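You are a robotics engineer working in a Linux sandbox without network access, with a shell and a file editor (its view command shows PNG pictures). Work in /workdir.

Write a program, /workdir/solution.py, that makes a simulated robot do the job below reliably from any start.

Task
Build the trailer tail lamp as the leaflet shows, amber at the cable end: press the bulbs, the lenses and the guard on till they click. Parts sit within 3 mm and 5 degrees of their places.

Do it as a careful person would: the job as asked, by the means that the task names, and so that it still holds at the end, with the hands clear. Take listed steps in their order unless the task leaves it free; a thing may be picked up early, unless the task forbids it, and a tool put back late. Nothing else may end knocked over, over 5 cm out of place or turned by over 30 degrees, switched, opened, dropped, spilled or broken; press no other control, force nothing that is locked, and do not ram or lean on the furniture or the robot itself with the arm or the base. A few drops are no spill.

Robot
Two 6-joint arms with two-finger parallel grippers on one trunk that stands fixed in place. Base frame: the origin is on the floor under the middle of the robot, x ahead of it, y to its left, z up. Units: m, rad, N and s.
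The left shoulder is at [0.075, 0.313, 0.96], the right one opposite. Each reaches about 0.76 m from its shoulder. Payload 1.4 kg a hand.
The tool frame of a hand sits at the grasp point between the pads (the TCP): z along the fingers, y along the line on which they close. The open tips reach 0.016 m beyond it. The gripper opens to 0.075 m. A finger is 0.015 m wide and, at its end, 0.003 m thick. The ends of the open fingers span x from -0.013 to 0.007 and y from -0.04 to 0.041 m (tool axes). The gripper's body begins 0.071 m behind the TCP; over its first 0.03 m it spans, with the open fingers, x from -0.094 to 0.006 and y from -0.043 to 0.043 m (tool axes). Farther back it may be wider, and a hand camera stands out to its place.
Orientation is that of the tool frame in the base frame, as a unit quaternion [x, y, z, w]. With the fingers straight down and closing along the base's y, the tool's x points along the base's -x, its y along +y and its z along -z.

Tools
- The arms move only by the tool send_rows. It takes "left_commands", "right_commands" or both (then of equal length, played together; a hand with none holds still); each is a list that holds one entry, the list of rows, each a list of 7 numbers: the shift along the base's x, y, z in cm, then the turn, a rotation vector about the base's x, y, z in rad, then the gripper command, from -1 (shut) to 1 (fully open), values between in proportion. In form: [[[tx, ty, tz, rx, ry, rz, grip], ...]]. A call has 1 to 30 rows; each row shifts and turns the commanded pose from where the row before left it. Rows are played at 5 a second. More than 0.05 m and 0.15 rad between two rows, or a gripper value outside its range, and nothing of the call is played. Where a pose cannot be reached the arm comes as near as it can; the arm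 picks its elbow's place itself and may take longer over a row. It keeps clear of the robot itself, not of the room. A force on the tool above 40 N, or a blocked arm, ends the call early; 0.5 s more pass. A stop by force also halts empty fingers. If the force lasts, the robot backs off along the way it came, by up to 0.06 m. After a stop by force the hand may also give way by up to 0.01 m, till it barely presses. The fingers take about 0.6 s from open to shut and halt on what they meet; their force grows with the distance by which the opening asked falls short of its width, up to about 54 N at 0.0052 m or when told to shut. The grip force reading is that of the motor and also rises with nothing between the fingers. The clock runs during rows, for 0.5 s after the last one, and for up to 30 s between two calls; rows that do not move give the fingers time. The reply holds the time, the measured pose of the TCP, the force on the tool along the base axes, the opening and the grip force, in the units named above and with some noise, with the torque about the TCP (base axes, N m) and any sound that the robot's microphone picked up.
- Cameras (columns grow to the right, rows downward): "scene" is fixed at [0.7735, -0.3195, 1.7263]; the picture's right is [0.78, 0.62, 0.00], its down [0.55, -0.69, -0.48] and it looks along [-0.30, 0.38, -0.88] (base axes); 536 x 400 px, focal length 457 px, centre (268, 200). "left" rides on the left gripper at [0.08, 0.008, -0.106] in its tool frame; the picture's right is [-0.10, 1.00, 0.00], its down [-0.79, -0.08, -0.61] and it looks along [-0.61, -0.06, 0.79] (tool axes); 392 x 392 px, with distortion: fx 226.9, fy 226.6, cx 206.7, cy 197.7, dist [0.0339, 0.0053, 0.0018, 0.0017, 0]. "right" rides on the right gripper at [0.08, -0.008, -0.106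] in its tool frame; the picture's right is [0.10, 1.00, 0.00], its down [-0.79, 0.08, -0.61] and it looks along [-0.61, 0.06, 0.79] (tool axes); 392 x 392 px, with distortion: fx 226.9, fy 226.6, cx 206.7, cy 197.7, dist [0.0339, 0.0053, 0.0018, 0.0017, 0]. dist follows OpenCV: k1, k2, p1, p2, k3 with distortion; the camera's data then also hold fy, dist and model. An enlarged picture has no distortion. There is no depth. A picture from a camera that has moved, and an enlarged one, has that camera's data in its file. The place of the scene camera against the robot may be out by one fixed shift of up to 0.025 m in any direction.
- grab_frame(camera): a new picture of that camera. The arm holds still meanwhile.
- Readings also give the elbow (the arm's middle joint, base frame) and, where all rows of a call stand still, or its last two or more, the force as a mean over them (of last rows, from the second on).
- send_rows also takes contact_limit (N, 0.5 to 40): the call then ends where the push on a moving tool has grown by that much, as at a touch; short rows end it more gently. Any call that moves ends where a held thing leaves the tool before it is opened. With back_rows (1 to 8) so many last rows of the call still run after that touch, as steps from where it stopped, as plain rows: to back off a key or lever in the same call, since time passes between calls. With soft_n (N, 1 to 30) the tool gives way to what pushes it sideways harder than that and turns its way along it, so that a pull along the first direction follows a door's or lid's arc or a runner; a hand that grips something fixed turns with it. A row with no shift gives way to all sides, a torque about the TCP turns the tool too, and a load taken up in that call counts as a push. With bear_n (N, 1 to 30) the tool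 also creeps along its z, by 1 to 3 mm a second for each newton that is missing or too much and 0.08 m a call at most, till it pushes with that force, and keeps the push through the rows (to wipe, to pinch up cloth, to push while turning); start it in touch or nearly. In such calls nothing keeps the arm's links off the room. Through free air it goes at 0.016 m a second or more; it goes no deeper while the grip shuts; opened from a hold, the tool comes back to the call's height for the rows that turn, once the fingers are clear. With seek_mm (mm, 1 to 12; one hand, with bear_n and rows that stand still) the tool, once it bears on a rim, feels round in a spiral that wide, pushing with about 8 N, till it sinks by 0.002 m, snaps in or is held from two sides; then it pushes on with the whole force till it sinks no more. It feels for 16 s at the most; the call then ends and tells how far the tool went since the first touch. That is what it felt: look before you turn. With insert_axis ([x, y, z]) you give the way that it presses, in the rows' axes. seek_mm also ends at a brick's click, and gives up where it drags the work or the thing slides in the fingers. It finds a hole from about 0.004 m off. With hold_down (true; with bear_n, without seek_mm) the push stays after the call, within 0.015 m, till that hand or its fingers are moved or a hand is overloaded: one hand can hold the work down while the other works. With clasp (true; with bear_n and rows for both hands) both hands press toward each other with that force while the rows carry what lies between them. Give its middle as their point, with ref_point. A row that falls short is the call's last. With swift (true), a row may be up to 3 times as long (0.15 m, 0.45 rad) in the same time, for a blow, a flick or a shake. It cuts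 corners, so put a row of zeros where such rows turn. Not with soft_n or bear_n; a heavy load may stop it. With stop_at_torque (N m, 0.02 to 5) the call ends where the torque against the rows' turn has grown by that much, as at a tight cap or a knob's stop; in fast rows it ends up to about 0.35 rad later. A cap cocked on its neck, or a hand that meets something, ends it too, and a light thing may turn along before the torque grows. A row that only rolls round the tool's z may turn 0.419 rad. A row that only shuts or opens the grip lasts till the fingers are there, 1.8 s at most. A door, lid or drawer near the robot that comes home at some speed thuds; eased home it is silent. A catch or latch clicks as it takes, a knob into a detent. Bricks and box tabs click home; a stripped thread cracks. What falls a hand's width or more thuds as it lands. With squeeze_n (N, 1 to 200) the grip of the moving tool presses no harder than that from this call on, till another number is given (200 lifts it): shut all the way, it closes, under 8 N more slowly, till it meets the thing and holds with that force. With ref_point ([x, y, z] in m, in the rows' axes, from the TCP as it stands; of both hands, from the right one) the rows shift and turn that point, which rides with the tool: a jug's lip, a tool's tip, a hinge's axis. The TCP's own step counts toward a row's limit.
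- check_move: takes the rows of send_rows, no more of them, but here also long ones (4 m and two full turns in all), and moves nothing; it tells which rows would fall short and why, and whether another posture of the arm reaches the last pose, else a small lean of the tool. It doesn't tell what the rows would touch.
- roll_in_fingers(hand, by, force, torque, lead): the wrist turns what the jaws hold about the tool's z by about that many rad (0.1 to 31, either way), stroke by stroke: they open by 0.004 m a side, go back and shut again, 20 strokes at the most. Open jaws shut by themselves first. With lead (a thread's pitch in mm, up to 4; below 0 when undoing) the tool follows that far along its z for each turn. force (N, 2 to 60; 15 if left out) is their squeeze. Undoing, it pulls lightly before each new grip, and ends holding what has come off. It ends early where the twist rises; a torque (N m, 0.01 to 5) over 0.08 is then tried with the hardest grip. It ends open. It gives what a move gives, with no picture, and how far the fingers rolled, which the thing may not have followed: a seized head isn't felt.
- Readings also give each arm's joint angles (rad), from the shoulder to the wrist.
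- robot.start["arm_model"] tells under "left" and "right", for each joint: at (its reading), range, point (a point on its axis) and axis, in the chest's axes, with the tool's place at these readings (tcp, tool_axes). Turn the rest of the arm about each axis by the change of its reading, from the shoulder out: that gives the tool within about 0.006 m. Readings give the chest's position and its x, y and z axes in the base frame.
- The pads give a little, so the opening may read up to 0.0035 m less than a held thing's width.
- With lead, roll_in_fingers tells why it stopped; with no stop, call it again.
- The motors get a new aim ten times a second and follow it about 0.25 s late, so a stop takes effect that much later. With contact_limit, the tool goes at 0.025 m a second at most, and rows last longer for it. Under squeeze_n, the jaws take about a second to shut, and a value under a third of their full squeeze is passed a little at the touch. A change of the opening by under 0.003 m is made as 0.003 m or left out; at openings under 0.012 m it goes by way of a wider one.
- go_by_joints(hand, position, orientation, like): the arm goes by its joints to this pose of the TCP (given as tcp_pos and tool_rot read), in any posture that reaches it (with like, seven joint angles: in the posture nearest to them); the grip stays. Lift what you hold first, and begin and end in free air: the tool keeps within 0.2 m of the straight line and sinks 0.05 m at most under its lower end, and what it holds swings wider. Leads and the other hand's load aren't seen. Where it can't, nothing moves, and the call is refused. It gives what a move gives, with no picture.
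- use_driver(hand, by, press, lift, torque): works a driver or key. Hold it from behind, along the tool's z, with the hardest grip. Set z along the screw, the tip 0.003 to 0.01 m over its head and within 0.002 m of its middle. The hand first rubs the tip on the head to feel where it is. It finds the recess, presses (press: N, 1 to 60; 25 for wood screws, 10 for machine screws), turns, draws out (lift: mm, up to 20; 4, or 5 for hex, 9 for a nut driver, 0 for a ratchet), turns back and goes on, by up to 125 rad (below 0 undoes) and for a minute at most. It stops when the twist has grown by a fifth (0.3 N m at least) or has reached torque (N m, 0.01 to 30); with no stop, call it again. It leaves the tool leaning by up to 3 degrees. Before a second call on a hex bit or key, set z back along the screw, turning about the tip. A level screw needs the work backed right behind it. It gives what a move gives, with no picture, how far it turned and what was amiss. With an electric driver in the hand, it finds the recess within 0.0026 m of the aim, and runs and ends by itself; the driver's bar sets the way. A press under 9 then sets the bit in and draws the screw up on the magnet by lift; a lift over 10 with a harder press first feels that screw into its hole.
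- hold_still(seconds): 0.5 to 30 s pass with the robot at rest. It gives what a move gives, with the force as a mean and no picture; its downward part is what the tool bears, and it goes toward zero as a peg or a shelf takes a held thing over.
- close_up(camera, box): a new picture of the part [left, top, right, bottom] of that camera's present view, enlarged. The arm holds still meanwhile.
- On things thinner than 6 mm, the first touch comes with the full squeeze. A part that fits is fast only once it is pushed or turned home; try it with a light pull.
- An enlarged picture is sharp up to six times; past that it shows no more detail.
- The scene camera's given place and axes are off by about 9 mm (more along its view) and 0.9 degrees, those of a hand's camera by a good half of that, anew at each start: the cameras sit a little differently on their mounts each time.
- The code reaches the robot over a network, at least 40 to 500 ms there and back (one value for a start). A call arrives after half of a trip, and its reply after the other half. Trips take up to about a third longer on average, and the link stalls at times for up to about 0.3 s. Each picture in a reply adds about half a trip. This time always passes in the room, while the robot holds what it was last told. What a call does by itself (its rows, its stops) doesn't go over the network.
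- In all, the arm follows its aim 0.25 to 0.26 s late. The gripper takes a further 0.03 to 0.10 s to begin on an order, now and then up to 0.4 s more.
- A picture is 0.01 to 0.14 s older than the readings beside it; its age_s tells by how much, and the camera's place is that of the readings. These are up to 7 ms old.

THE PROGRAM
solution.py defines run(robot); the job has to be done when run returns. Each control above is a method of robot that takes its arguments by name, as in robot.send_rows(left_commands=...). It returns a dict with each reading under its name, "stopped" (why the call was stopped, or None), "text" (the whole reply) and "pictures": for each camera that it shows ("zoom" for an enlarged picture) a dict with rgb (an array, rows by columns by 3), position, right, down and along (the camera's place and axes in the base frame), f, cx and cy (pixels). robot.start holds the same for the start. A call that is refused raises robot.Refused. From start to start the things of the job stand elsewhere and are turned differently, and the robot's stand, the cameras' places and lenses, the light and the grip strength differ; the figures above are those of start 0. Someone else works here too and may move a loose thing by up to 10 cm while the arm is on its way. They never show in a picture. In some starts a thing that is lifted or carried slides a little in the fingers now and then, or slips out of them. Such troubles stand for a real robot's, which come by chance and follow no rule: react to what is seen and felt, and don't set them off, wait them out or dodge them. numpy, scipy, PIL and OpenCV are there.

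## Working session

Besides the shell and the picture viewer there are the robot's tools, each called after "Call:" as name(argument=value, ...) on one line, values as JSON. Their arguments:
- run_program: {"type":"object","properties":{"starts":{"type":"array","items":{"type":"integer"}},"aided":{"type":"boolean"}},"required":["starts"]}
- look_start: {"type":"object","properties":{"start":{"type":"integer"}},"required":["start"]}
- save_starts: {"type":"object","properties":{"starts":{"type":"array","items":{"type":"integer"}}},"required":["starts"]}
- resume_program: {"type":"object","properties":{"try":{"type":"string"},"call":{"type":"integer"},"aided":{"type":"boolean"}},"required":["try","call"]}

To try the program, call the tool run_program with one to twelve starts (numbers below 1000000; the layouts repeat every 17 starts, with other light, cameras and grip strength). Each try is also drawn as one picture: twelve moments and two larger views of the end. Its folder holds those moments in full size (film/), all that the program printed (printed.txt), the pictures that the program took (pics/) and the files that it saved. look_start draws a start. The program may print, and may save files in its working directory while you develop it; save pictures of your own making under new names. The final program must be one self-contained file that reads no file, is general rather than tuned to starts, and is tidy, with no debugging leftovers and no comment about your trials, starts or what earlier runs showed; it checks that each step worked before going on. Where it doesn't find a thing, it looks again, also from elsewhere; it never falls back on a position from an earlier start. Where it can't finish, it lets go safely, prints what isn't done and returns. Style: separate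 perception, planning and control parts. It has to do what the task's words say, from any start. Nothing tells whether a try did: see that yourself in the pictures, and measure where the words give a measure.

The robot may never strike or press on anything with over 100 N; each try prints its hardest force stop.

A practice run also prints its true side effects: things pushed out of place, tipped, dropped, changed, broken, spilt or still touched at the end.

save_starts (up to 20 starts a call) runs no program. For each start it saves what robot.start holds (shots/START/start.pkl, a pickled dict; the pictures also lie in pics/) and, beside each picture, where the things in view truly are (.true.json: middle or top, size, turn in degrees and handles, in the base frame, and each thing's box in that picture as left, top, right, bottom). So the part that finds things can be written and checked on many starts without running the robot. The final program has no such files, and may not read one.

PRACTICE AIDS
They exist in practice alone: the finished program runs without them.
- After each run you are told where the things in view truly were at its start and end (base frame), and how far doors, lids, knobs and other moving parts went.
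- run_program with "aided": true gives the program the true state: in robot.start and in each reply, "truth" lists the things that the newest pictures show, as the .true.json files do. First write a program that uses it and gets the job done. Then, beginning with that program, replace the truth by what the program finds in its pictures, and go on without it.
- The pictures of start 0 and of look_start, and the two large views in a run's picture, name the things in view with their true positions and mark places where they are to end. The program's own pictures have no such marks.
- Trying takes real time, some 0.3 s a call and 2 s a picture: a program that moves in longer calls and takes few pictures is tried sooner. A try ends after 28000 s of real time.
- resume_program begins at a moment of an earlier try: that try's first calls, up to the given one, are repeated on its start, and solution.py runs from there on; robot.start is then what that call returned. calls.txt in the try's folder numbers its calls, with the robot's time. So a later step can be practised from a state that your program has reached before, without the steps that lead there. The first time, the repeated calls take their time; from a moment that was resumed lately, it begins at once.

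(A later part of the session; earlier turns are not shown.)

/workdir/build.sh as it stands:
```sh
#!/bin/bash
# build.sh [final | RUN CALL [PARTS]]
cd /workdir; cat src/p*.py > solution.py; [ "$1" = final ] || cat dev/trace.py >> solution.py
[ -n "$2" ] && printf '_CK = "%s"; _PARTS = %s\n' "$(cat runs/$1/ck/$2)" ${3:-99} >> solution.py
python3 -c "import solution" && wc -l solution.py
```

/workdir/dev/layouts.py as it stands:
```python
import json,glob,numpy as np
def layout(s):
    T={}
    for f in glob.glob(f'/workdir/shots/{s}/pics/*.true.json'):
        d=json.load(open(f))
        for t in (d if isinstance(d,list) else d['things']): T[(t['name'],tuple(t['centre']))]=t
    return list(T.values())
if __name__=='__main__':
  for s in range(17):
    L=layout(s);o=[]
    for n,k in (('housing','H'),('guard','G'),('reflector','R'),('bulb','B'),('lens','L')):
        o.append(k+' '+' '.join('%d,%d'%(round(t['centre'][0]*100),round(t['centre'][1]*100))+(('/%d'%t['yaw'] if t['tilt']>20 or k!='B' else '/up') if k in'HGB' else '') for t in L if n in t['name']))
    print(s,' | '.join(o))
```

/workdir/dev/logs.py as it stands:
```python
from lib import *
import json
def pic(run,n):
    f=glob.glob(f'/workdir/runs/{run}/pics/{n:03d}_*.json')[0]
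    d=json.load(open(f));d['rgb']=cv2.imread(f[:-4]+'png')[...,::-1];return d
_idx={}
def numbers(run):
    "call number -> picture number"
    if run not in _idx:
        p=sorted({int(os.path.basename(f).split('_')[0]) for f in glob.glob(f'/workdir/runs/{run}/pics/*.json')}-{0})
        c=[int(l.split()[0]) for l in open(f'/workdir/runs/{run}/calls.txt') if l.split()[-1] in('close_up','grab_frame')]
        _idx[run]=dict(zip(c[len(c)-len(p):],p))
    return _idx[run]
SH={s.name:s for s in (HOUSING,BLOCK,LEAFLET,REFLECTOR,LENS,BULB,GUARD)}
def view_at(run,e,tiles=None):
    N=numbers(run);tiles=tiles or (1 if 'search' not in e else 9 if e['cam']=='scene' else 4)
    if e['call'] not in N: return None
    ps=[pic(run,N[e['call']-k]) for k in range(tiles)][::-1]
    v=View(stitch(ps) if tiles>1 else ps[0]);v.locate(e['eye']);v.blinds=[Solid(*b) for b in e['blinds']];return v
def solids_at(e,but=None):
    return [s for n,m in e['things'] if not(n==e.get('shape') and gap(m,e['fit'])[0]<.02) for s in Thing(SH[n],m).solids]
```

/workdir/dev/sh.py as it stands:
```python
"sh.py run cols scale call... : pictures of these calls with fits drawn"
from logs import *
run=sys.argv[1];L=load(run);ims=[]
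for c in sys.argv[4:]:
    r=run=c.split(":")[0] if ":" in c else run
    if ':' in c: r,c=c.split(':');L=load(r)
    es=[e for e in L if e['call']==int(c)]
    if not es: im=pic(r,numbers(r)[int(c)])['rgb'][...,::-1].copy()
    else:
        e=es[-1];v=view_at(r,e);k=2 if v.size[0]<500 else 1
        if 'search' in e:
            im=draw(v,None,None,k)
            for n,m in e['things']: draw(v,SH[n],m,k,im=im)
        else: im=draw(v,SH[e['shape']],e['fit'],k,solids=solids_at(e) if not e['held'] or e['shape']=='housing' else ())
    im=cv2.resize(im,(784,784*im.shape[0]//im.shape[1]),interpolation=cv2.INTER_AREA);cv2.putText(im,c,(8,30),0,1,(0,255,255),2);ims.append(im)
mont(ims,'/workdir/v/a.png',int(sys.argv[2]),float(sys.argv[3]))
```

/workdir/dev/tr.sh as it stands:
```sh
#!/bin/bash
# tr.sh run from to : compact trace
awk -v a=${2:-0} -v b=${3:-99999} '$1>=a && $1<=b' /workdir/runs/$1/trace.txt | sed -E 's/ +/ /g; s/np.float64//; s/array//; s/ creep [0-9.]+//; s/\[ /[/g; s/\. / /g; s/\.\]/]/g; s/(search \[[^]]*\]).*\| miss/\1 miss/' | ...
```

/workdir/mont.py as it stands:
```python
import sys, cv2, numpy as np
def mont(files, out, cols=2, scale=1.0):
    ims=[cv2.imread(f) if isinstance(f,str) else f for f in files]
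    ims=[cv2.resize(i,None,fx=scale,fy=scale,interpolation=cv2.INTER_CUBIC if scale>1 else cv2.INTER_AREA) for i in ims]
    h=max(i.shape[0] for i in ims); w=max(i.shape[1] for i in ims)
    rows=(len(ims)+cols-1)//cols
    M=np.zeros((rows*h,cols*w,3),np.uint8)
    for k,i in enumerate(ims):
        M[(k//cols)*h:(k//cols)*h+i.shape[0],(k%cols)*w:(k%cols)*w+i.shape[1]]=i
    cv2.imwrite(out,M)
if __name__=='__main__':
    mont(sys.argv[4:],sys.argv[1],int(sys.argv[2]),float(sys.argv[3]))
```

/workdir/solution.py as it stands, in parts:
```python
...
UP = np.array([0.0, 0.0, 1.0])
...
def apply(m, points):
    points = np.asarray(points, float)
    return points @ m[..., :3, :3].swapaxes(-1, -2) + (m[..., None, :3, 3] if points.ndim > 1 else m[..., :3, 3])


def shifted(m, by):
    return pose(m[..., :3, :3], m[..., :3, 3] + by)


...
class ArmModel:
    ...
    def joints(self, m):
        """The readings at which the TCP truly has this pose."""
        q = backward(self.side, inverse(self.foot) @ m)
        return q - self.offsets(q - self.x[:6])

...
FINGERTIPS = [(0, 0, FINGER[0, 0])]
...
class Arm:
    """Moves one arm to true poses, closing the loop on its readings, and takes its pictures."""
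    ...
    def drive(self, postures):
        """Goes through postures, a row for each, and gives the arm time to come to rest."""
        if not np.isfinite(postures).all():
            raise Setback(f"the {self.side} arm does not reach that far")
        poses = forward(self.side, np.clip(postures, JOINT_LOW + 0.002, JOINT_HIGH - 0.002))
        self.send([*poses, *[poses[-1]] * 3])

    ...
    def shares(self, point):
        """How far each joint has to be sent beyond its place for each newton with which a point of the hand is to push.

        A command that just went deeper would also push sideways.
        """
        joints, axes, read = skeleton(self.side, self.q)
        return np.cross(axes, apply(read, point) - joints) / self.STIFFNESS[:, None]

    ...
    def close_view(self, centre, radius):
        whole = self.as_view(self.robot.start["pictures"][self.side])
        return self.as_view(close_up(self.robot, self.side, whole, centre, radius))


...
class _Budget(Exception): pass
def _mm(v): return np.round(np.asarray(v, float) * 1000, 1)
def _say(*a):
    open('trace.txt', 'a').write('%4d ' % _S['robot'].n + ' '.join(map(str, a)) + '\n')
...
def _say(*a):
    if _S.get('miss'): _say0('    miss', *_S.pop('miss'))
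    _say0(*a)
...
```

```bash
cd /workdir && W=150 dev/tr.sh 034_start65 500 735 | grep -v "scene guard 0.[89]"
```

```text
 501 miss 1.5/2.6 0.3/-0.5 |
 501 fit lens sup 0.72 q 0.83 [0.1 0.3 2.4] [-6 6 22]
 503 miss v 3.6/-6.6(-9,-1,3N) 3.6/-6.6(-9,-1,3N)
 503 !!! SETBACK the fingers missed the lens
 503 FETCH right cost 3.0 tilt 55 az -7 at [711 -187 740] w 56
 506 fit lens sup 0.71 q 0.81 [0.7 -1.1 1.8] [-5 -7 15]
 510 miss 3.9/13.2 1.1/-0.6 0.5/1.2 |
 510 fit lens sup 0.76 q 0.85 [-1.3 0.5 2.4] [-4 16 14]
 512 miss v 3.0/-6.9(-8,-2,2N) 3.0/-6.9(-8,-2,2N)
 512 !!! SETBACK the fingers missed the lens
 512 FETCH right cost 3.0 tilt 55 az 29 at [711 -188 740] w 56
 515 fit lens sup 0.72 q 0.82 [1.1 1.6 2.1] [1 -11 2]
 519 miss 4.6/15.0 1.5/2.6 0.2/0.7 |
 519 fit lens sup 0.75 q 0.85 [-0.8 -0.5 2.4] [-10 3 -0]
 522 miss v 2.9/-5.1 2.9/-5.1
 522 shut 55.1
 524 fit lens sup 0.80 q 0.88 [-0.6 0.1 0.9] [10 -16 2]
 524 fit lens sup 0.75 q 0.85 [-0.6 0.1 1 ] [11 -19 6]
 524 in hand [0 0 0 0 0 0]
 524 PUT right cost 2.5 tilt 54 az 81 at [460 39 765] w 56
 527 fit housing sup 0.62 q 0.48 [-0.6 1.7 -0.4] [14 -13 4]
 528 fit lens sup 0.83 q 0.88 [-0.7 -0.1 0.1] [6 4 -1]
 528 in hand [0 0 0 0 0 0]
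 531 miss 1.8/7.2 0.3/0.1 |
 531 fit lens sup 0.80 q 0.82 [-0.4 -0.3 -0.2] [-13 -1 0]
 531 fit lens sup 0.79 q 0.81 [-0.5 -0.6 -0.2] [-15 -1 1]
 531 in hand [0 0 0 0 0 0]
 534 miss v 0.7/1.2 0.6/0.2 0.6/0.2
 534 fit lens sup 0.78 q 0.47 [-0.3 -0.3 -0.1] [-4 -12 -2]
 534 fit lens sup 0.80 q 0.49 [-0.3 -0.6 -0.1] [-6 -14 -6]
 534 in hand [0 0 0 0 0 0]
 537 miss 0.6/0.2 0.7/0.2 0.7/0.2
 537 PRESS left cost 0.3 tilt 18 az -47 at [459 41 762] w 0
 543 fit housing sup 0.86 q 0.54 [0.2 -1.7 1.2] [10 0 -4]
 544 shut 0.0
 554 miss 2.4/6.5 0.7/0.2 |
 554 TEXT ['heard: snap']
 555 push 0.0,0.3,-0.8(3,-2,6) -0.3,0.3,-1.1(5,-1,10) -0.5,0.2,-1.5(-5,5,8) -0.6,0.2,-1.9(2,-0,14) -0.1,-0.0,-2.6(2,-2,16) -0.2,0.4,-2.9(0,0,17) -1.6,
 556 === FIT lens clear 0.102 t=1359
 556 FETCH None
 556 DRAG ('right cost 1.0 tilt 0 az -74 at [688 21 740] w 0', ([-53.4, -27.3, 0 ]))
 562 shut 0.0
 563 fit lens sup 0.85 q 0.86 [1 -4.1 0.6] [1 -1 -2]
 566 miss 7.7/27.7(-7,-3,2N) 0.8/1.2(-10,-4,3N) |
 566 fit lens sup 0.88 q 0.86 [0.2 0.1 0.7] [3 1 -18]
 569 FETCH right cost 2.6 tilt 56 az 46 at [650 -3 740] w 56
 573 fit lens sup 0.28 q 0.35 [21.1 -5.2 15 ] [-1 2 2]
 573 fit lens sup 0.24 q 0.34 [14.3 -11.4 15.3] [-4 4 14]
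 573 fit lens sup 0.28 q 0.25 [17.5 -4.4 5.2] [-2 13 1]
 573 fit lens sup 0.23 q 0.21 [17.4 -6.2 7.3] [-3 8 -8]
 573 fit lens sup 0.17 q 0.19 [18.7 -5.3 8.1] [-2 8 24]
 573 !!! LOST lens [649.6 -3.2 740 ]
 578 search [656 -1 760] miss ['lensclear'] cpu 2
 583 search [559 -77 760] miss [] cpu 3
 583 FETCH None
 583 DRAG ('right cost 0.7 tilt 0 az -74 at [686 15 740] w 0', ([-53.6, -27 , 0 ]))
 585 shut 0.0
 586 fit lens sup 0.83 q 0.85 [-0.2 -0.1 0.7] [2 -2 -23]
 589 miss 3.6/12.0(-9,-4,3N) 0.9/-0.2(-8,-3,2N) |
 589 fit lens sup 0.78 q 0.78 [-0.2 -0.2 0.9] [2 -3 19]
 589 fit lens sup 0.44 q 0.62 [-7.7 5.2 -0.4] [5 -11 44]
 589 fit lens sup 0.78 q 0.78 [-5.5 2.5 0.9] [2 -3 19]
 589 fit lens sup 0.78 q 0.78 [5.1 -2.9 1 ] [2 -3 18]
 589 fit lens sup 0.78 q 0.78 [10.3 -5.5 1.1] [1 -4 18]
 592 FETCH right cost 2.2 tilt 56 az 43 at [646 -6 740] w 56
 596 fit lens sup 0.15 q 0.15 [6.7 0.2 10.9] [-5 -1 -36]
 596 fit lens sup 0.24 q 0.26 [17.6 3.8 9.5] [-6 9 -32]
 596 fit lens sup 0.28 q 0.34 [20.2 -5.2 14.4] [0 2 -24]
 596 fit lens sup 0.14 q 0.17 [8 2.6 9.5] [-5 5 -11]
 596 fit lens sup 0.17 q 0.19 [21.1 -1.8 8.6] [2 6 -23]
 596 !!! LOST lens [645.7 -5.5 740 ]
 604 search [654 -2 760] miss [] cpu 2
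 604 FETCH None
 604 DRAG ('right cost 0.6 tilt 0 az -74 at [683 16 740] w 0', ([-53.5, -27.1, 0 ]))
 609 shut 0.0
 610 fit lens sup 0.84 q 0.85 [0.9 -2.4 0.3] [1 -1 17]
 612 miss 1.6/2.4 |
 612 fit lens sup 0.88 q 0.85 [0.2 0.5 0.5] [1 0 -23]
 615 FETCH right cost 2.2 tilt 56 az 45 at [644 -7 740] w 56
 619 fit lens sup 0.16 q 0.18 [8.3 0.3 9.2] [-1 5 -2]
 619 fit lens sup 0.25 q 0.33 [17.9 -7.7 15.7] [-0 -1 -6]
 619 fit lens sup 0.31 q 0.28 [20.1 -0.1 5.2] [2 11 50]
 619 fit lens sup 0.18 q 0.18 [9.4 3 11.3] [-2 3 5]
 619 fit lens sup 0.20 q 0.20 [21.5 -0.9 8.7] [-2 7 31]
 619 !!! LOST lens [644 -6.6 740 ]
 627 search [653 -3 760] miss [] cpu 2
 627 FETCH None
 627 DRAG ('right cost 0.5 tilt 0 az -62 at [670 20 740] w 0', ([-53.1, -27.9, 0 ]))
 632 shut 0.0
 633 fit lens sup 0.85 q 0.86 [10 -8.3 0.6] [0 -1 -5]
 633 FETCH None
 633 DRAG ('right cost 0.4 tilt 0 az -74 at [680 12 740] w 0', ([-53.6, -26.9, 0 ]))
 635 shut 0.0
 636 fit lens sup 0.81 q 0.83 [0.2 -0.6 0.6] [1 -2 13]
 638 miss 1.5/6.6(-7,-4,2N) |
 638 fit lens sup 0.86 q 0.85 [-0.3 0.1 0.5] [2 -0 5]
 641 FETCH right cost 2.1 tilt 56 az 47 at [640 -9 740] w 56
 645 fit lens sup 0.15 q 0.18 [11.5 -0.9 8.8] [-8 5 -19]
 645 fit lens sup 0.31 q 0.29 [18.4 -0.2 5.2] [-13 7 20]
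 645 fit lens sup 0.27 q 0.28 [11.9 -2.3 16.2] [-2 -3 -30]
 645 fit lens sup 0.20 q 0.23 [-18.3 12.4 -3.2] [-1 -0 5]
 645 fit lens sup 0.32 q 0.33 [-20.4 9.7 -0.7] [-2 2 4]
 645 !!! LOST lens [640.1 -8.8 740 ]
 650 search [652 -4 760] miss [] cpu 4
 650 FETCH None
 650 DRAG ('right cost 0.5 tilt 0 az -74 at [683 12 740] w 0', ([-53.6, -26.9, 0 ]))
 653 shut 0.0
 654 fit lens sup 0.84 q 0.85 [-0.9 -2.6 0.3] [3 -1 -27]
 656 miss 2.0/-0.4(-8,-3,3N) |
 656 fit lens sup 0.83 q 0.83 [0.2 -0.4 0.6] [2 -1 20]
 659 FETCH right cost 2.1 tilt 56 az 43 at [642 -11 740] w 56
 663 fit lens sup 0.29 q 0.25 [20.6 5.4 4.7] [0 6 -32]
 663 fit lens sup 0.23 q 0.24 [16.4 -3.6 16.3] [2 -1 -8]
 663 fit lens sup 0.19 q 0.21 [21 1.8 9.1] [-3 0 -31]
 663 fit lens sup 0.19 q 0.18 [19.8 -1.6 10.7] [-2 -1 -25]
 663 fit lens sup 0.21 q 0.18 [18.9 0.8 8.2] [-1 5 -35]
 663 !!! LOST lens [641.9 -11.1 740 ]
 668 search [652 -5 760] miss [] cpu 3
 668 FETCH None
 668 DRAG ('right cost 0.4 tilt 0 az -74 at [674 7 740] w 0', ([-53.7, -26.8, 0 ]))
 671 shut 0.0
 672 fit lens sup 0.86 q 0.86 [0.3 -2 0.2] [1 -2 -16]
 674 miss 2.0/2.1 |
 674 fit lens sup 0.87 q 0.86 [-0.1 -0.5 0.3] [3 1 -7]
 677 FETCH right cost 1.8 tilt 56 az 44 at [634 -16 740] w 56
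 681 fit lens sup 0.70 q 0.60 [19.4 13.2 2.5] [-4 -3 35]
 681 fit lens sup 0.67 q 0.59 [11.6 4.6 2.3] [-4 -3 -25]
 681 fit lens sup 0.70 q 0.61 [15.5 8.9 2.4] [-4 -3 31]
 681 fit lens sup 0.26 q 0.30 [17.6 9.4 8.5] [-6 4 22]
 681 fit lens sup 0.17 q 0.17 [18.7 4.5 11.9] [-4 1 4]
 681 FETCH right cost 2.8 tilt 58 az 41 at [653 -2 740] w 54
 684 fit lens sup 0.61 q 0.51 [-0.3 -1.6 1.7] [-2 -4 -6]
 684 fit lens sup 0.24 q 0.25 [2.9 1.6 2.6] [-0 -1 -21]
 684 fit lens sup 0.60 q 0.51 [1.1 -2.4 -0.7] [-7 1 -64]
 684 fit lens sup 0.58 q 0.50 [3.8 2.6 1.7] [-3 -2 -10]
 684 fit lens sup 0.21 q 0.22 [7.5 0.3 17.8] [-0 -2 3]
 687 miss 2.2/7.4 0.6/-0.3 |
 687 fit lens sup 0.74 q 0.74 [0.3 0.7 1.9] [-10 8 17]
 687 fit lens sup 0.76 q 0.74 [-8 -7.5 1.9] [-10 7 -59]
 687 fit lens sup 0.75 q 0.74 [-3.9 -3.4 1.9] [-10 9 17]
 687 fit lens sup 0.74 q 0.73 [4.6 4.7 2 ] [-10 7 -59]
 687 fit lens sup 0.48 q 0.45 [2.6 -4.5 2.1] [-5 1 -1]
 689 miss v 3.4/-5.5(-8,-2,3N) 3.4/-5.5(-8,-2,3N)
 689 !!! SETBACK the fingers missed the lens
 689 FETCH right cost 3.9 tilt 58 az 46 at [653 -3 740] w 54
 692 fit lens sup 0.59 q 0.50 [-0.1 -0.6 1.8] [-8 -4 -14]
 692 fit lens sup 0.61 q 0.50 [-1.9 -5.5 -0.9] [-10 0 -40]
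 692 fit lens sup 0.60 q 0.50 [-3.8 -5.2 1.7] [-7 -4 -18]
 692 fit lens sup 0.55 q 0.48 [3.2 3.5 1 ] [-10 1 -42]
 692 fit lens sup 0.04 q 0.06 [10.9 4.5 7.8] [-0 2 26]
 692 !!! LOST lens [653 -3.3 740 ]
 697 search [657 -1 760] miss ['lensclear'] cpu 2
 705 search [704 9 760] miss [] cpu 3
 705 FETCH right cost 3.5 tilt 55 az 42 at [652 -6 740] w 56
 711 fit lens sup 0.68 q 0.60 [1.4 3.4 1.6] [-6 -4 -14]
 711 fit lens sup 0.69 q 0.60 [-6.7 -5.1 1.4] [-6 -4 -26]
 711 fit lens sup 0.68 q 0.60 [-2.6 -0.9 1.5] [-6 -4 -14]
 711 fit lens sup 0.20 q 0.24 [6.1 3.5 17 ] [-1 -4 -13]
 711 fit lens sup 0.14 q 0.23 [11.1 9.5 6.2] [-3 -1 -3]
 715 miss 10.1/26.8 1.9/0.9 0.6/0.1 |
 715 fit lens sup 0.74 q 0.72 [-1.5 -1.4 2.8] [-9 2 -22]
 715 fit lens sup 0.55 q 0.56 [-2.7 -4.6 2.7] [-10 3 13]
 715 fit lens sup 0.73 q 0.72 [-5.6 -5.5 2.8] [-8 1 -4]
 715 fit lens sup 0.73 q 0.72 [2.6 2.8 2.8] [-8 1 -1]
 715 fit lens sup 0.52 q 0.50 [3.9 -2.4 3 ] [-8 4 -3]
 717 miss 0.5/0.3 |
 717 fit lens sup 0.55 q 0.59 [-3.3 -2.8 4 ] [-11 10 25]
 717 fit lens sup 0.58 q 0.55 [-1.9 -3.9 3.7] [-14 12 23]
 717 fit lens sup 0.62 q 0.61 [-7.8 -7 4 ] [-12 10 -100]
 717 fit lens sup 0.59 q 0.58 [3 -2.2 4.1] [-15 11 -38]
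 717 fit lens sup 0.52 q 0.51 [3.6 -3.5 4.2] [-14 11 -6]
 720 miss 1.3/-0.8 0.8/0.5 |
 720 fit lens sup 0.53 q 0.56 [-1 -0.8 4.8] [-12 8 35]
 720 fit lens sup 0.58 q 0.59 [-8.5 -10.7 4.9] [-18 12 2]
 720 fit lens sup 0.76 q 0.70 [-1.1 -1.6 2.2] [-22 14 -15]
 720 fit lens sup 0.54 q 0.52 [4.3 -2.6 5 ] [-17 15 26]
 720 fit lens sup 0.52 q 0.49 [3.9 -4.9 5.3] [-17 14 16]
 726 miss 1.5/2.3 1.1/-1.3 0.4/-1.0 | v 1.2/-0.8 1.2/-0.8
 726 shut 55.4
 728 fit lens sup 0.88 q 0.70 [0.3 0.8 0 ] [31 -32 4]
 728 in hand [3.5 -0.3 0.3 4.8 48.5 0.2]
 728 PUT right cost 0.9 tilt 56 az 101 at [505 -12 765] w 56
 729 TEXT ["right hand out of reach, approached as far as the arm can: row 17 (row 17: the arm can't take that pose from this posture; short by 0.007 
 729 !!! SETBACK the right arm was stopped: out of reach
 729 PUT right cost 1.5 tilt 56 az 81 at [505 -12 765] w 56
 732 fit housing sup 0.74 q 0.62 [0.5 -0.9 -0.7] [-1 -0 2]
 733 fit lens sup 0.76 q 0.63 [-0.4 -0.2 -0.3] [-18 -2 -2]
 733 fit lens sup 0.77 q 0.64 [-0.5 -0.4 -0.3] [-19 -1 -8]
 733 in hand [3.5 -0.3 0.3 4.8 48.5 0.2]
```

```bash
cd /workdir && sed -n 130,209p src/p5a_arm.py; sed -n 110,222p src/p5b_scout.py
```

```text
        way = self.model.joints(lifted(self.model, tcp, height + self.RUN_UP * np.r_[0.5, 1, np.linspace(1, 0, 8)]))
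        reach = flat_distance(goal[:3, 3], ARM_FOOT[self.side])
        way = way[-1] + (way - way[-1]) * np.interp(reach, (0.42, 0.6), (1, 2))     # friction grows with the load
        sway = np.where(way[1] - way[-1] < -0.005, -self.SWAY, self.SWAY)
        sway[1] = min(0, way[-1, 1] - way[1, 1] - 0.05)     # near full stretch the shoulder hardly turns on the way down
        way += np.outer((0.5, 1, 1, 0.75, 0.5, 0.25, 0, 0, 0, 0), sway)
        lag, before = self.lag, np.inf
        for attempt, gain in enumerate((1.0, 0.7, 0.6, 0.5, 0.5, 0.5, 0.5, 0.5, 0.5, 0.5)):
            self.drive(way + self.lag)
            sideways, above = self.miss(goal, points)
            if max(sideways, abs(above) / 3) < tolerance * max(1, attempt / 3):
                return
            if above > max(0.006, 0.7 * before) and self.force[2] > 8:
                self.lag = lag
                self.glide(tcp, height, RISE)
                raise Blocked(f"something is in the way of the {self.side} hand")
            self.lag, before = np.clip(self.lag - gain * (self.q - way[-1]), -0.1, 0.1), abs(above)
        raise Setback(f"the {self.side} hand does not come to rest where it should")

    def lower(self, tcp, start, end, points, drift=np.inf):
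        """Goes down from one height to another, and on till the points are there, are borne, or drift off sideways."""
        self.glide(tcp, start, end, step=0.003)
        goal, depth = lifted(self.model, tcp, end), end
        for _ in range(3):
            sideways, above = self.miss(goal, points)
            if not 0.001 < above < 0.016 or sideways > drift or depth < end - 0.008:
                break
            self.glide(tcp, depth, depth - min(above, 0.005), step=0.002)
            depth -= min(above, 0.005)
        return self.miss(goal, points)

    def shares(self, point):
        """How far each joint has to be sent beyond its place for each newton with which a point of the hand is to push.

        A command that just went deeper would also push sideways.
        """
        joints, axes, read = skeleton(self.side, self.q)
        return np.cross(axes, apply(read, point) - joints) / self.STIFFNESS[:, None]

    def drag(self, tcp, shift):
        """Bears lightly on what is under the fingertips, and goes by shift."""
        way = self.model.joints(shifted(tcp, np.outer(np.r_[0, 0, 0, np.linspace(0, 1, 20)], shift)))
        self.drive(way + self.lag - self.shares(FINGERTIPS[0]) @ (3 * UP))

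    def push(self, tcp, point):
        """Pushes straight down with a point that rides with the hand, ever harder till there is a click; then eases off."""
        start, clicks, force, shares = backward(self.side, self.command), self.clicks, np.zeros(3), self.shares(point)
        while self.clicks == clicks and np.linalg.norm(self.force) < self.HARDEST_PUSH and force[2] > -40:
            drift = apply(self.tcp, point) - apply(tcp, point)
            if drift[2] < -0.012 or np.hypot(*drift[:2]) > 0.007:
                break
            force -= np.r_[np.clip(400 * drift[:2], -1, 1), 2.5]
            self.drive([start + shares @ force])
        self.drive(start + np.outer(np.linspace(1, 0, 6), shares @ force))

    def relax(self):
        """Takes the command back to where the arm is."""
        self.drive([self.q + self.lag])

    def open(self, width):
        self.grip = float(np.clip(2 * width / FULL_OPENING - 1, -1, 1))
        self.send([self.command])

    def shut(self, squeeze):
        self.grip = -1.0
        self.send([self.command], squeeze_n=squeeze)

    def as_view(self, picture):
        blinds = [solid.placed(inverse(self.model.mount)) for solid in hand_solids(self.width)]
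        return View(picture, self.model, self.q, blinds)

    def view(self):
        return self.as_view(self.robot.grab_frame(camera=self.side)["pictures"][self.side])

    def fine_view(self):
        return self.as_view(mosaic(self.robot, self.side, 2))

    def close_view(self, centre, radius):
        whole = self.as_view(self.robot.start["pictures"][self.side])
        return self.as_view(close_up(self.robot, self.side, whole, centre, radius))
                fit = find_housing(view, housing.middle, 0.2, self.bench.mounted(), [housing.pose])
                if fit:
                    return view, fit
                used.append(view.eye)
        raise Setback(f"the {arm.side} hand does not see the housing")

    def calibrate(self, arm):
        """Learns where an arm's hand and camera truly are, from pictures of the housing."""
        model, bench = arm.model, self.bench
        others = [other.model for other in self.arms.values() if other is not arm]
        model.forget()
        model.share_trunk(others[0])
        known, (view, fit) = bench.housing.pose, self.overlook_housing(arm)
        if gap(fit.pose, known)[0] > 0.07:
            bench.move_housing(fit.pose)
        housing = bench.housing.pose
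        model.learn(view.q, housing, view.from_world @ fit.pose, fit.covariance)
        for q in self.planner.sighting_postures(arm.side, arm.q, 10):
            self.travel(arm, q)
            view = arm.view()
            fit = best_fit(view, HOUSING, housing @ pose(rot_z(np.linspace(-0.08, 0.08, 5))), 0.03,
                           [0.02] * 3 + [0.08] * 3, bench.solids(but=[bench.housing]))
            if fit.support > 0.5:
                model.learn(view.q, housing, view.from_world @ fit.pose, fit.covariance)
        if model.agreeing() < 7:
            bench.move_housing(known)
            raise Setback(f"the {arm.side} hand's pictures of the housing disagree")
        model.ready = True
        if not others[0].ready:
            others[0].share_trunk(model)

    def hunt(self, shapes, most_looks=14):
        """Looks about, mostly with the hands' cameras, till nothing of these shapes is missing."""
        for count in range(most_looks):
            missing = [shape for shape, _ in self.bench.missing() if shape in shapes and (shape is not LEAFLET or count < 3)]
            if not missing:
                break
            if count == 4:
                self.bench.search(self.overview(), self.bench.housing.middle, 0.62, self.robot_solids())
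                continue
            chances = self.planner.chances(dict.fromkeys(missing))
            choice = self.planner.viewpoint(SEARCH_GRID, chances, used=self.lookouts[-8:])
            if choice:
                side, q, middle = choice
                arm = self.arms[side]
                if not arm.model.ready:
                    self.calibrate(arm)
                self.travel(arm, q)
                view = arm.fine_view()
                self.bench.search(view, middle, 0.35, self.robot_solids(but=arm))
                self.lookouts.append(view.eye)
            self.bench.looks += 0.2 * (chances > 0.5 * chances.max())

    def look_at_housing(self, arm):
        """The housing's pose as this hand sees it from where it is; None if it had to go and find it anew.

        If it has just been found anew and is still not made out from here, that find has to do.
        """
        bench = self.bench
        solids = bench.solids(but=[bench.housing])
        if arm.load:
            solids += Thing(arm.load.part.shape, arm.tcp @ inverse(arm.load.tcp)).solids
        fit = best_fit(arm.view(), HOUSING, [bench.housing.pose], 0.012, [0.005] * 3 + [0.02] * 3, solids)
        seen = fit.pose if fit.support > 0.45 else self.overlooked
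        self.overlooked = self.overlook_housing(arm)[1].pose if seen is None else None
        bench.move_housing(self.overlooked if seen is None else seen)
        return seen

    def is_hidden(self, arm, part):
        """Whether the trunk or another thing stands between a hand's camera and a part."""
        points, eye = part.middle + 0.01 * CORNERS, arm.model.camera(arm.q)[:3, 3]
        return np.any([solid.hides(points, eye) for solid in self.trunk_solids(arm) + self.bench.solids(but=[part])], 0).mean() > 0.5

    def look_at(self, arm, part, reach=0.018):
        """A part's pose and colour as this hand sees them, near where it is known to be; None if it is not there."""
        def fit_near(m):
            starts = spun(m, apply(m, shape.middle), np.unique(np.linspace(-swing, swing, 7)))
            return best_fit(view, shape, starts, reach, spread, solids, 0.0007, 0.04)

        shape, lying = part.shape, abs(part.pose[2, 2]) < 0.9
        view = arm.close_view(part.middle, 1.2 * shape.size + reach)
        swing = 0.08 if shape is GUARD else 0.6 * lying
        spread = (0.008, 0.008, min(0.0025, 3 * shape.height_doubt), 0.01, 0.01, 0.1)
        solids = self.trunk_solids(arm)[:1] + self.bench.solids(but=[part])
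        fit = fit_near(part.pose)
        if fit.quality < 0.8 and shape is not GUARD:    # it may point another way, or be nearer or farther
            nearer = np.outer((-0.012, -0.006, 0.006, 0.012), unit((view.eye - part.middle) * (1, 1, 0)))
            others = spun(part.pose, part.middle, circle(6)[1:]) if lying else shifted(part.pose, nearer)
            other = max(map(fit_near, others), key=lambda each: each.quality)
            fit = other if other.quality > fit.quality + 0.03 else fit
        if fit.quality < 0.55 and fit.support < 0.6:
            return None
        return Thing(shape, fit.pose, colour_of(view, shape, fit.pose))

    def look_in_hand(self, arm):
        """Measures how the load sits between the fingers. Once that is known, only a plain change counts."""
        load, tcp, solids = arm.load, arm.tcp, self.bench.solids()
        shape, expected = load.part.shape, tcp @ inverse(load.tcp)
        view = arm.close_view(apply(expected, shape.middle), 1.2 * shape.size + 0.008)
        jaws, play = (tcp, 0.0004) if load.firm else (None, 0.003)
        if load.firm:       # its middle is midway between the pads
            expected = shifted(expected, -apply(inverse(load.tcp), shape.middle)[1] * tcp[:3, 1])
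        fit = best_fit(view, shape, [expected], 0, [0.0015, min(play, 0.0015), 0.0015] + [0.03] * 3, solids, 0.0007, 0, jaws)
        if fit.support < 0.8:
            slides = [pose(rot_y(turn), (0, 0, depth)) for depth in (-0.004, 0, 0.005) for turn in np.linspace(-0.3, 0.3, 5)]
            starts = tcp @ np.array(slides) @ inverse(tcp) @ expected
            slid = best_fit(view, shape, starts, 0.008, [0.003, play, 0.003] + [0.06] * 3, solids, 0.0007, 0.1, jaws)
            fit = slid if slid.support > fit.support + 0.12 else fit
        changed = fit.support > 0.65 and outline_shift(view, shape, fit.pose, expected, solids) > 0.0005
        if changed or fit.support > 0.5 and not load.measured:
            load.tcp, load.measured = inverse(fit.pose) @ tcp, True
        if np.greater(gap(load.tcp, load.hold.tcp), (0.005, 0.15)).any():
            load.hold = Hold(load.tcp, load.hold.width, load.hold.opening)
```

```bash
cd /workdir && for d in runs/03[0-4]_start*; do if grep -q "DRAG ('" $d/trace.txt 2>/dev/null; then echo $d; W=130 dev/tr.sh $(basename $d) | grep -A12 "DRAG ('" | grep -E "DRAG|FETCH|LOST" | head -12; fi; done; cat dev/exp_drag.py
```

```text
runs/032_start36
 618 DRAG ('right cost 0.0 tilt 0 az -77 at [762 -138 740] w 0', ([-58.5, -13.5, 0 ]))
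 630 FETCH right cost 1.8 tilt 55 az 7 at [723 -148 740] w 56
 634 !!! LOST lens [723.1 -148.3 740 ]
 639 FETCH None
 639 DRAG ('right cost 0.2 tilt 0 az 125 at [778 -138 740] w 0', ([-58.5, -13.2, 0 ]))
 644 FETCH None
 644 DRAG ('right cost 0.0 tilt 0 az 125 at [772 -135 740] w 0', ([-58.5, -13.5, 0 ]))
 653 FETCH right cost 1.8 tilt 55 az 11 at [726 -150 740] w 56
 658 FETCH right cost 1.8 tilt 56 az 18 at [719 -146 740] w 56
runs/033_start51
 631 DRAG ('right cost 0.8 tilt 0 az -59 at [683 70 740] w 0', ([-30.6, -51.6, 0 ]))
 634 FETCH left cost 4.6 tilt 42 az -26 at [683 77 740] w 56
 634 DRAG ('right cost 0.9 tilt 0 az -58 at [683 77 740] w 0', ([-30.1, -51.9, 0 ]))
 642 FETCH right cost 2.4 tilt 59 az 42 at [657 38 740] w 54
runs/033_start53
 589 DRAG ('right cost 0.4 tilt 0 az 126 at [788 -118 740] w 0', ([-58.2, -14.6, 0 ]))
 601 FETCH right cost 2.2 tilt 56 az 11 at [746 -132 740] w 56
 605 !!! LOST lens [745.5 -131.8 740 ]
 610 FETCH None
 610 DRAG ('right cost 3.4 tilt 0 az 116 at [814 -104 740] w 0', ([-58.1, -15.1, 0 ]))
 615 FETCH None
 615 DRAG ('right cost 1.2 tilt 0 az 115 at [805 -110 740] w 0', ([-58.1, -14.8, 0 ]))
 624 FETCH right cost 3.1 tilt 59 az 14 at [762 -119 740] w 54
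 628 FETCH right cost 2.9 tilt 59 az 12 at [755 -119 740] w 54
 634 FETCH right cost 2.5 tilt 55 az 14 at [752 -126 740] w 56
runs/034_start65
 556 DRAG ('right cost 1.0 tilt 0 az -74 at [688 21 740] w 0', ([-53.4, -27.3, 0 ]))
 569 FETCH right cost 2.6 tilt 56 az 46 at [650 -3 740] w 56
 573 !!! LOST lens [649.6 -3.2 740 ]
 583 DRAG ('right cost 0.7 tilt 0 az -74 at [686 15 740] w 0', ([-53.6, -27 , 0 ]))
 592 FETCH right cost 2.2 tilt 56 az 43 at [646 -6 740] w 56
 604 DRAG ('right cost 0.6 tilt 0 az -74 at [683 16 740] w 0', ([-53.5, -27.1, 0 ]))
 615 FETCH right cost 2.2 tilt 56 az 45 at [644 -7 740] w 56
 619 !!! LOST lens [644 -6.6 740 ]
 627 DRAG ('right cost 0.5 tilt 0 az -62 at [670 20 740] w 0', ([-53.1, -27.9, 0 ]))
 633 FETCH None
 633 DRAG ('right cost 0.4 tilt 0 az -74 at [680 12 740] w 0', ([-53.6, -26.9, 0 ]))
 641 FETCH right cost 2.1 tilt 56 az 47 at [640 -9 740] w 56
runs/034_start70
 562 DRAG ('right cost 0.4 tilt 0 az 123 at [774 -170 740] w 0', ([-59 , -10.7, 0 ]))
 574 FETCH right cost 1.6 tilt 55 az 13 at [730 -180 740] w 56
 584 DRAG ('right cost 2.7 tilt 0 az 124 at [793 -147 740] w 0', ([-58.7, -12.3, 0 ]))
 589 FETCH None
 589 DRAG ('right cost 1.0 tilt 0 az 124 at [784 -148 740] w 0', ([-58.7, -12.3, 0 ]))
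 598 FETCH right cost 2.9 tilt 58 az 13 at [740 -158 740] w 54
 603 FETCH right cost 1.8 tilt 56 az 13 at [731 -162 740] w 56
 692 DRAG ('left cost 1.1 tilt 0 az 65 at [683 18 740] w 0', ([-36.1, 47.9, 0 ]))
 704 FETCH left cost 5.1 tilt 59 az -54 at [655 53 740] w 54
 704 DRAG None

def _resume(robot):
    fitter, robot.start, robot.n = _U(_io.BytesIO(_zlib.decompress(_b64.b64decode(_CK)))).load(); _S['scout'] = scout = fitter.scout
    bench, planner = fitter.bench, fitter.planner
    part = bench.stock(LENS, 'red')[0]
    arm = scout.arms['right']
    for rep in range(3):
        relief = planner.relief(but=[part])
        best = None
        for tilt, roll, over in itertools.product((55, 62, 68, 72, 76), (-1, 1), (0.012, 0.006, 0)):
            r = hand_rot(0, np.radians(tilt)) @ rot_z(roll * np.pi / 2)
            tip = np.array([-0.003, -0.003 * np.sign(r[2, 1]), 0.016])
            h = Hold(pose(r, (over, 0, Lens.HEIGHT)) @ pose(at=-tip), 0, 0, 200 * (0.012 - over))
            ps = part.pose @ pose(rot_z(circle(72)))
            c = working_cost(relief, arm.model, ps @ h.tcp, np.zeros(72)) + h.cost
            if best is None or c.min() < best[0].cost: best = Move(c.min(), 'right', ps[c.argmin()], h), tip, (tilt, roll, over)
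        move, tip, what = best
        _say('DRAG', what, move.cost, _mm(part.pose[:3, 3]), arm.model.joints(move.tcp))
        fitter.hover(move); arm.shut(40)
        seen = scout.look_at(arm, part)
        tcp = seen.pose @ inverse(part.pose) @ move.tcp if seen else move.tcp
        if seen: part.pose = at_rest(LENS, seen.pose)
        if not np.isfinite(arm.model.joints(tcp)).all(): continue
        arm.settle(tcp, 0.014, [tip], 0.002)
        arm.view()
        arm.glide(tcp, 0.014, -0.003, step=0.003)
        joints, axes, read = skeleton(arm.side, arm.q)
        shares = np.cross(axes, apply(read, tip) - joints) / arm.STIFFNESS[:, None]
        bias = arm.lag + shares @ (0, 0, -3.0)
        def rep_(): _say('   at', _mm(apply(arm.tcp, tip) - apply(tcp, tip)), arm.force)
        rep_()
        arm.drive([arm.model.joints(tcp) + bias]); rep_()
        shift = 0.05 * unit((ARM_FOOT['right'] - part.middle) * (1, 1, 0))
        for k in range(4):
            arm.drive(arm.model.joints(shifted(tcp, np.outer(np.linspace(k / 4, (k + 1) / 4, 5), shift))) + bias); rep_()
        arm.view()
        moved = (apply(arm.tcp, tip) - apply(tcp, tip)) * (1, 1, 0)
        arm.glide(shifted(tcp, shift), 0, RISE)
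        part.pose = shifted(part.pose, moved)
        seen = scout.look_at(arm, part, 0.03)
        robot.close_up(camera='scene', box=[300, 150, 536, 330])
        if seen: _say('now', _mm(seen.pose[:3, 3]))
        break
```

```bash
cd /workdir/dev && python3 sh.py 034_start65 3 0.6 563 566 573 612 674 681; python3 layouts.py | cut -d'|' -f1,5
```

```text
0 H 45,15/-47 | L 64,-17 74,-7 65,-5 68,6
1 H 38,-26/-90 | L 27,-53 39,-64 40,-54 53,-52
2 H 46,3/-39 | L 66,-34 79,-14 64,-14 70,5
3 H 44,-33/-89 | L 31,-58 62,-70 47,-60 61,-60
4 H 38,-28/-84 | L 32,-56 49,-56 52,-40 62,-47
5 H 43,-26/-90 | L 37,-63 51,-50 40,-51 63,-53
6 H 45,-28/-90 | L 35,-61 57,-68 46,-62 59,-51
7 H 38,-26/-90 | L 28,-54 59,-64 49,-61 60,-52
8 H 38,24/-90 | L 44,-14 63,-18 48,5 60,-9
9 H 45,9/-94 | L 43,-27 57,-37 45,-18 61,-12
10 H 39,-24/-89 | L 38,-61 39,-71 48,-53 65,-48
11 H 39,-29/-85 | L 32,-67 47,-65 26,-58 42,-56
12 H 39,9/-49 | L 65,-29 77,-20 51,-16 57,-7
13 H 50,-16/-92 | L 39,-53 51,-56 49,-42 69,-44
14 H 46,10/-49 | L 61,-17 74,-18 63,-8 72,3
15 H 41,7/144 | L 64,-15 69,-25 53,-19 71,-10
16 H 39,7/-48 | L 64,-25 74,-21 59,-9 69,-4
```

View /workdir/v/a.png

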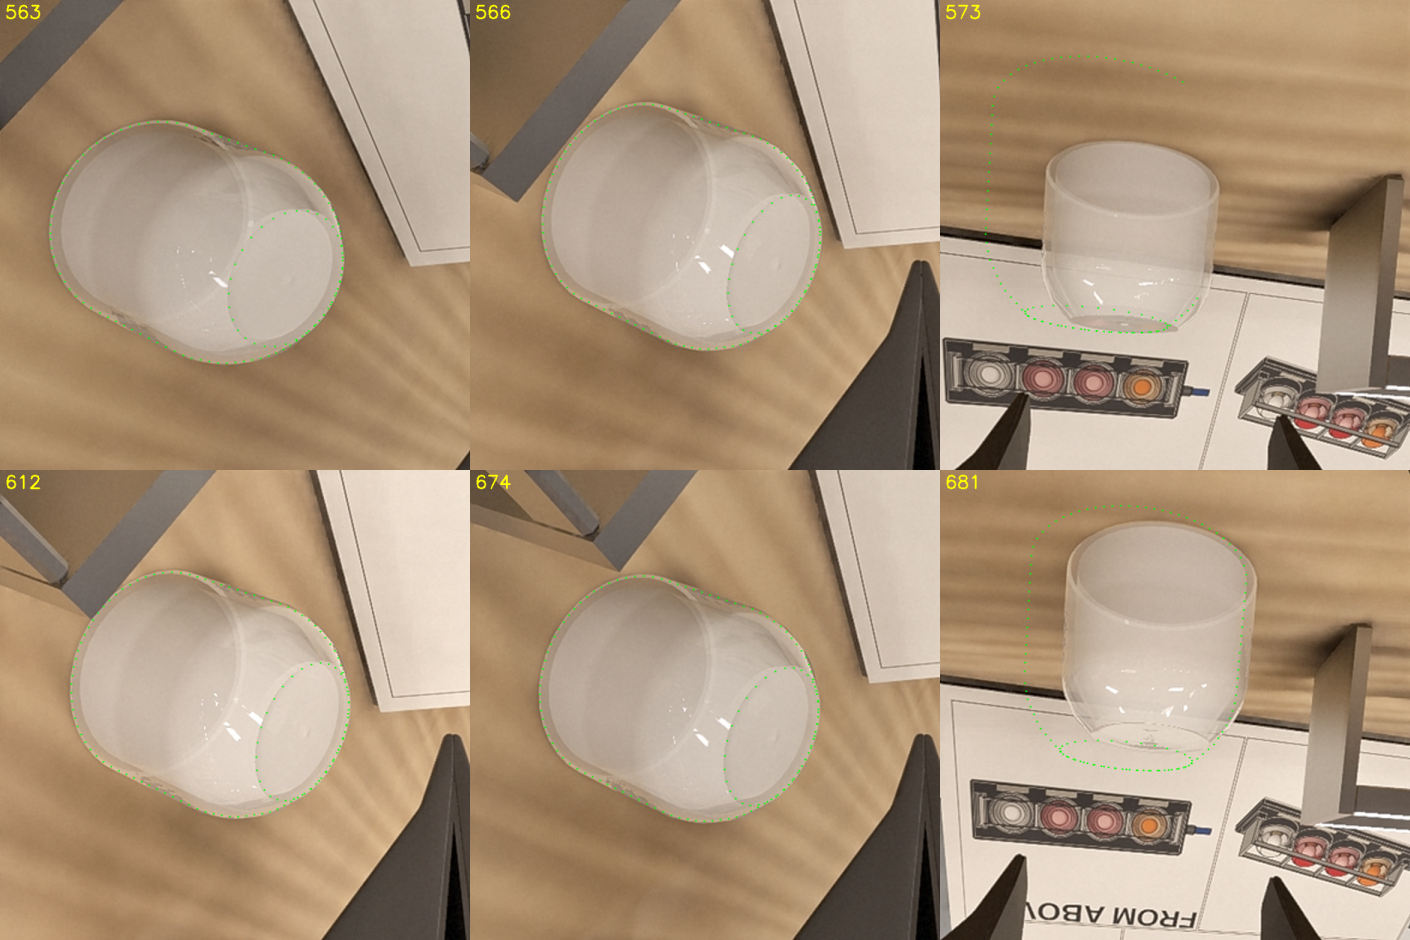

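```bash
cd /workdir && cat > dev/exp_drag2.py <<'E'

def _drag(self, tcp, shift):
    def rep_(): 
        _say('   at', _mm(apply(self.tcp, FINGERTIPS[0]) - apply(tcp, FINGERTIPS[0])), self.force, _mm(self.q - self.model.joints(tcp))); self.close_view(apply(self.tcp, FINGERTIPS[0]), 0.05)
    rep_()
    bias = self.lag - self.shares(FINGERTIPS[0]) @ (3 * UP)
    _say('lag', _mm(self.lag), 'bias', _mm(bias), self.model.joints(tcp))
    self.drive([self.model.joints(tcp) + bias]); rep_()
    for k in range(4):
        self.drive(self.model.joints(shifted(tcp, np.outer(np.linspace(k / 4, (k + 1) / 4, 5), shift))) + bias); rep_()
    raise _Budget()
Arm.drag = _drag
E
./build.sh 034_start65 556 && cat dev/exp_drag2.py >> solution.py
```

```text
2428 solution.py
```

Call:
resume_program(try="034_start65", call=556)

```text
start 65: the program ran to its end; ended at 1413 s after 22 calls; force stops 0; side effects: tl housing is still touched; picture: runs/035_start65/film.png
truly, at the start (base frame, m): tail lamp housing middle [0.458, 0.097, 0.757], turned -49.0 degrees; reflector middle [0.442, 0.446, 0.751], turned 116.0 degrees; reflector middle [0.31, 0.288, 0.751], turned 82.0 degrees; reflector middle [0.401, 0.355, 0.751], turned -97.0 degrees; reflector middle [0.234, 0.338, 0.751], turned -56.0 degrees; amber bulb middle [0.357, -0.072, 0.75], turned 122.0 degrees; amber lens middle [0.608, -0.167, 0.763], turned -44.0 degrees; clear bulb middle [0.215, 0.127, 0.75], turned -168.0 degrees; red lens middle [0.738, -0.175, 0.763], turned 172.0 degrees; clear bulb middle [0.445, -0.07, 0.765], turned -45.0 degrees; red lens middle [0.634, -0.082, 0.763], turned 50.0 degrees; clear bulb middle [0.285, -0.012, 0.751], turned -113.0 degrees; white lens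 middle [0.721, 0.03, 0.763], turned -33.0 degrees; stone guard middle [0.556, 0.181, 0.771], turned -44.0 degrees
truly, at the end (base frame, m): tail lamp housing middle [0.459, 0.096, 0.757], turned -49.0 degrees; reflector middle [0.405, 0.158, 0.769], turned -25.0 degrees; reflector middle [0.494, 0.056, 0.769], turned 118.0 degrees; reflector middle [0.45, 0.107, 0.769], turned 134.0 degrees; reflector middle [0.539, 0.003, 0.769], turned 121.0 degrees; amber bulb middle [0.405, 0.158, 0.778], turned -175.0 degrees; amber lens middle [0.405, 0.158, 0.785], turned -10.0 degrees; clear bulb middle [0.539, 0.004, 0.778], turned 140.0 degrees; clear bulb middle [0.45, 0.107, 0.778], turned -68.0 degrees; red lens middle [0.45, 0.107, 0.785], turned 107.0 degrees; clear bulb middle [0.494, 0.055, 0.778], turned 159.0 degrees; white lens middle [0.719, 0.028, 0.763], turned -36.0 degrees; stone guard middle [0.556, 0.181, 0.771], turned -44.0 degrees; leaflet middle [0.779, 0.224, 0.873], turned -54.0 degrees; end cover middle [-0.191, 0.735, 0.755], turned -45.0 degrees; field yoke middle [-0.258, 0.824, 0.774], turned -45.0 degrees
BUDGET
```

```bash
cd /workdir && W=200 dev/tr.sh 035_start65; ls runs/035_start65/pics | tail -20; python3 - <<'E'
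import glob,cv2
from mont import mont
f=sorted(glob.glob('/workdir/runs/035_start65/pics/*.png'))[-6:]
mont([cv2.imread(x) for x in f],'/workdir/v/a.png',3,.55)
E
```

```text
 556 === FIT lens clear 0.102 t=1359
 556 FETCH None
 556 DRAG ('right cost 1.0 tilt 0 az -74 at [688 21 740] w 0', ([-53.4, -27.3, 0 ]))
 561 scene guard 0.69 [2 0.6 1.3]
 562 shut 0.0
 563 fit lens sup 0.84 q 0.85 [1.1 -3.9 0.7] [1 -2 -2]
 566 miss 7.0/24.5(-10,-4,2N) 1.5/0.1(-8,-3,2N) |
 566 fit lens sup 0.86 q 0.86 [0.1 0.1 0.7] [2 -0 -10]
 567 at [1 -1.2 -0.2] [-7.7 -4.2 3.3] [-5.9 6.1 -12.7 6.6 -15.1 -7.9]
 568 lag [-3 -32 89.4 -60.1 -7.2 -6.1] bias [-3 -4.3 107.2 -13.8 -6.2 -17.7] [0.456 1.491 0.601 -0.018 0.212 1.707]
 569 at [0.3 -1 -1.6] [1.7 0.8 2.7] [-4.6 2.8 4.9 -13 -13 -9.5]
 571 at [-11.5 -7.2 -1.6] [8.2 5.2 0.8] [-5.5 -101.9 254.2 -185.7 -14.8 -9.7]
 573 at [-26.3 -15 -1.6] [8 4.2 -0.1] [-5.9 -186.8 438.8 -286 -14.6 -9.4]
 575 at [-50.7 -27.3 -24.3] [4.9 1.8 -0.9] [-5.7 -244.6 603.4 -327.7 -14.7 -8.9]
 577 at [-65.5 -34.8 -26.1] [6.5 3.5 -1.7] [-5.8 -299 721.8 -379.5 -15.1 -7.8]
 578 END t=1412 cpu=3
616_zoom.json
616_zoom.png
618_zoom.json
618_zoom.png
622_zoom.json
622_zoom.png
624_zoom.json
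624_zoom.png
626_zoom.json
626_zoom.png
628_zoom.json
628_zoom.png
630_zoom.json
630_zoom.png
632_zoom.json
632_zoom.png
634_zoom.json
634_zoom.png
```

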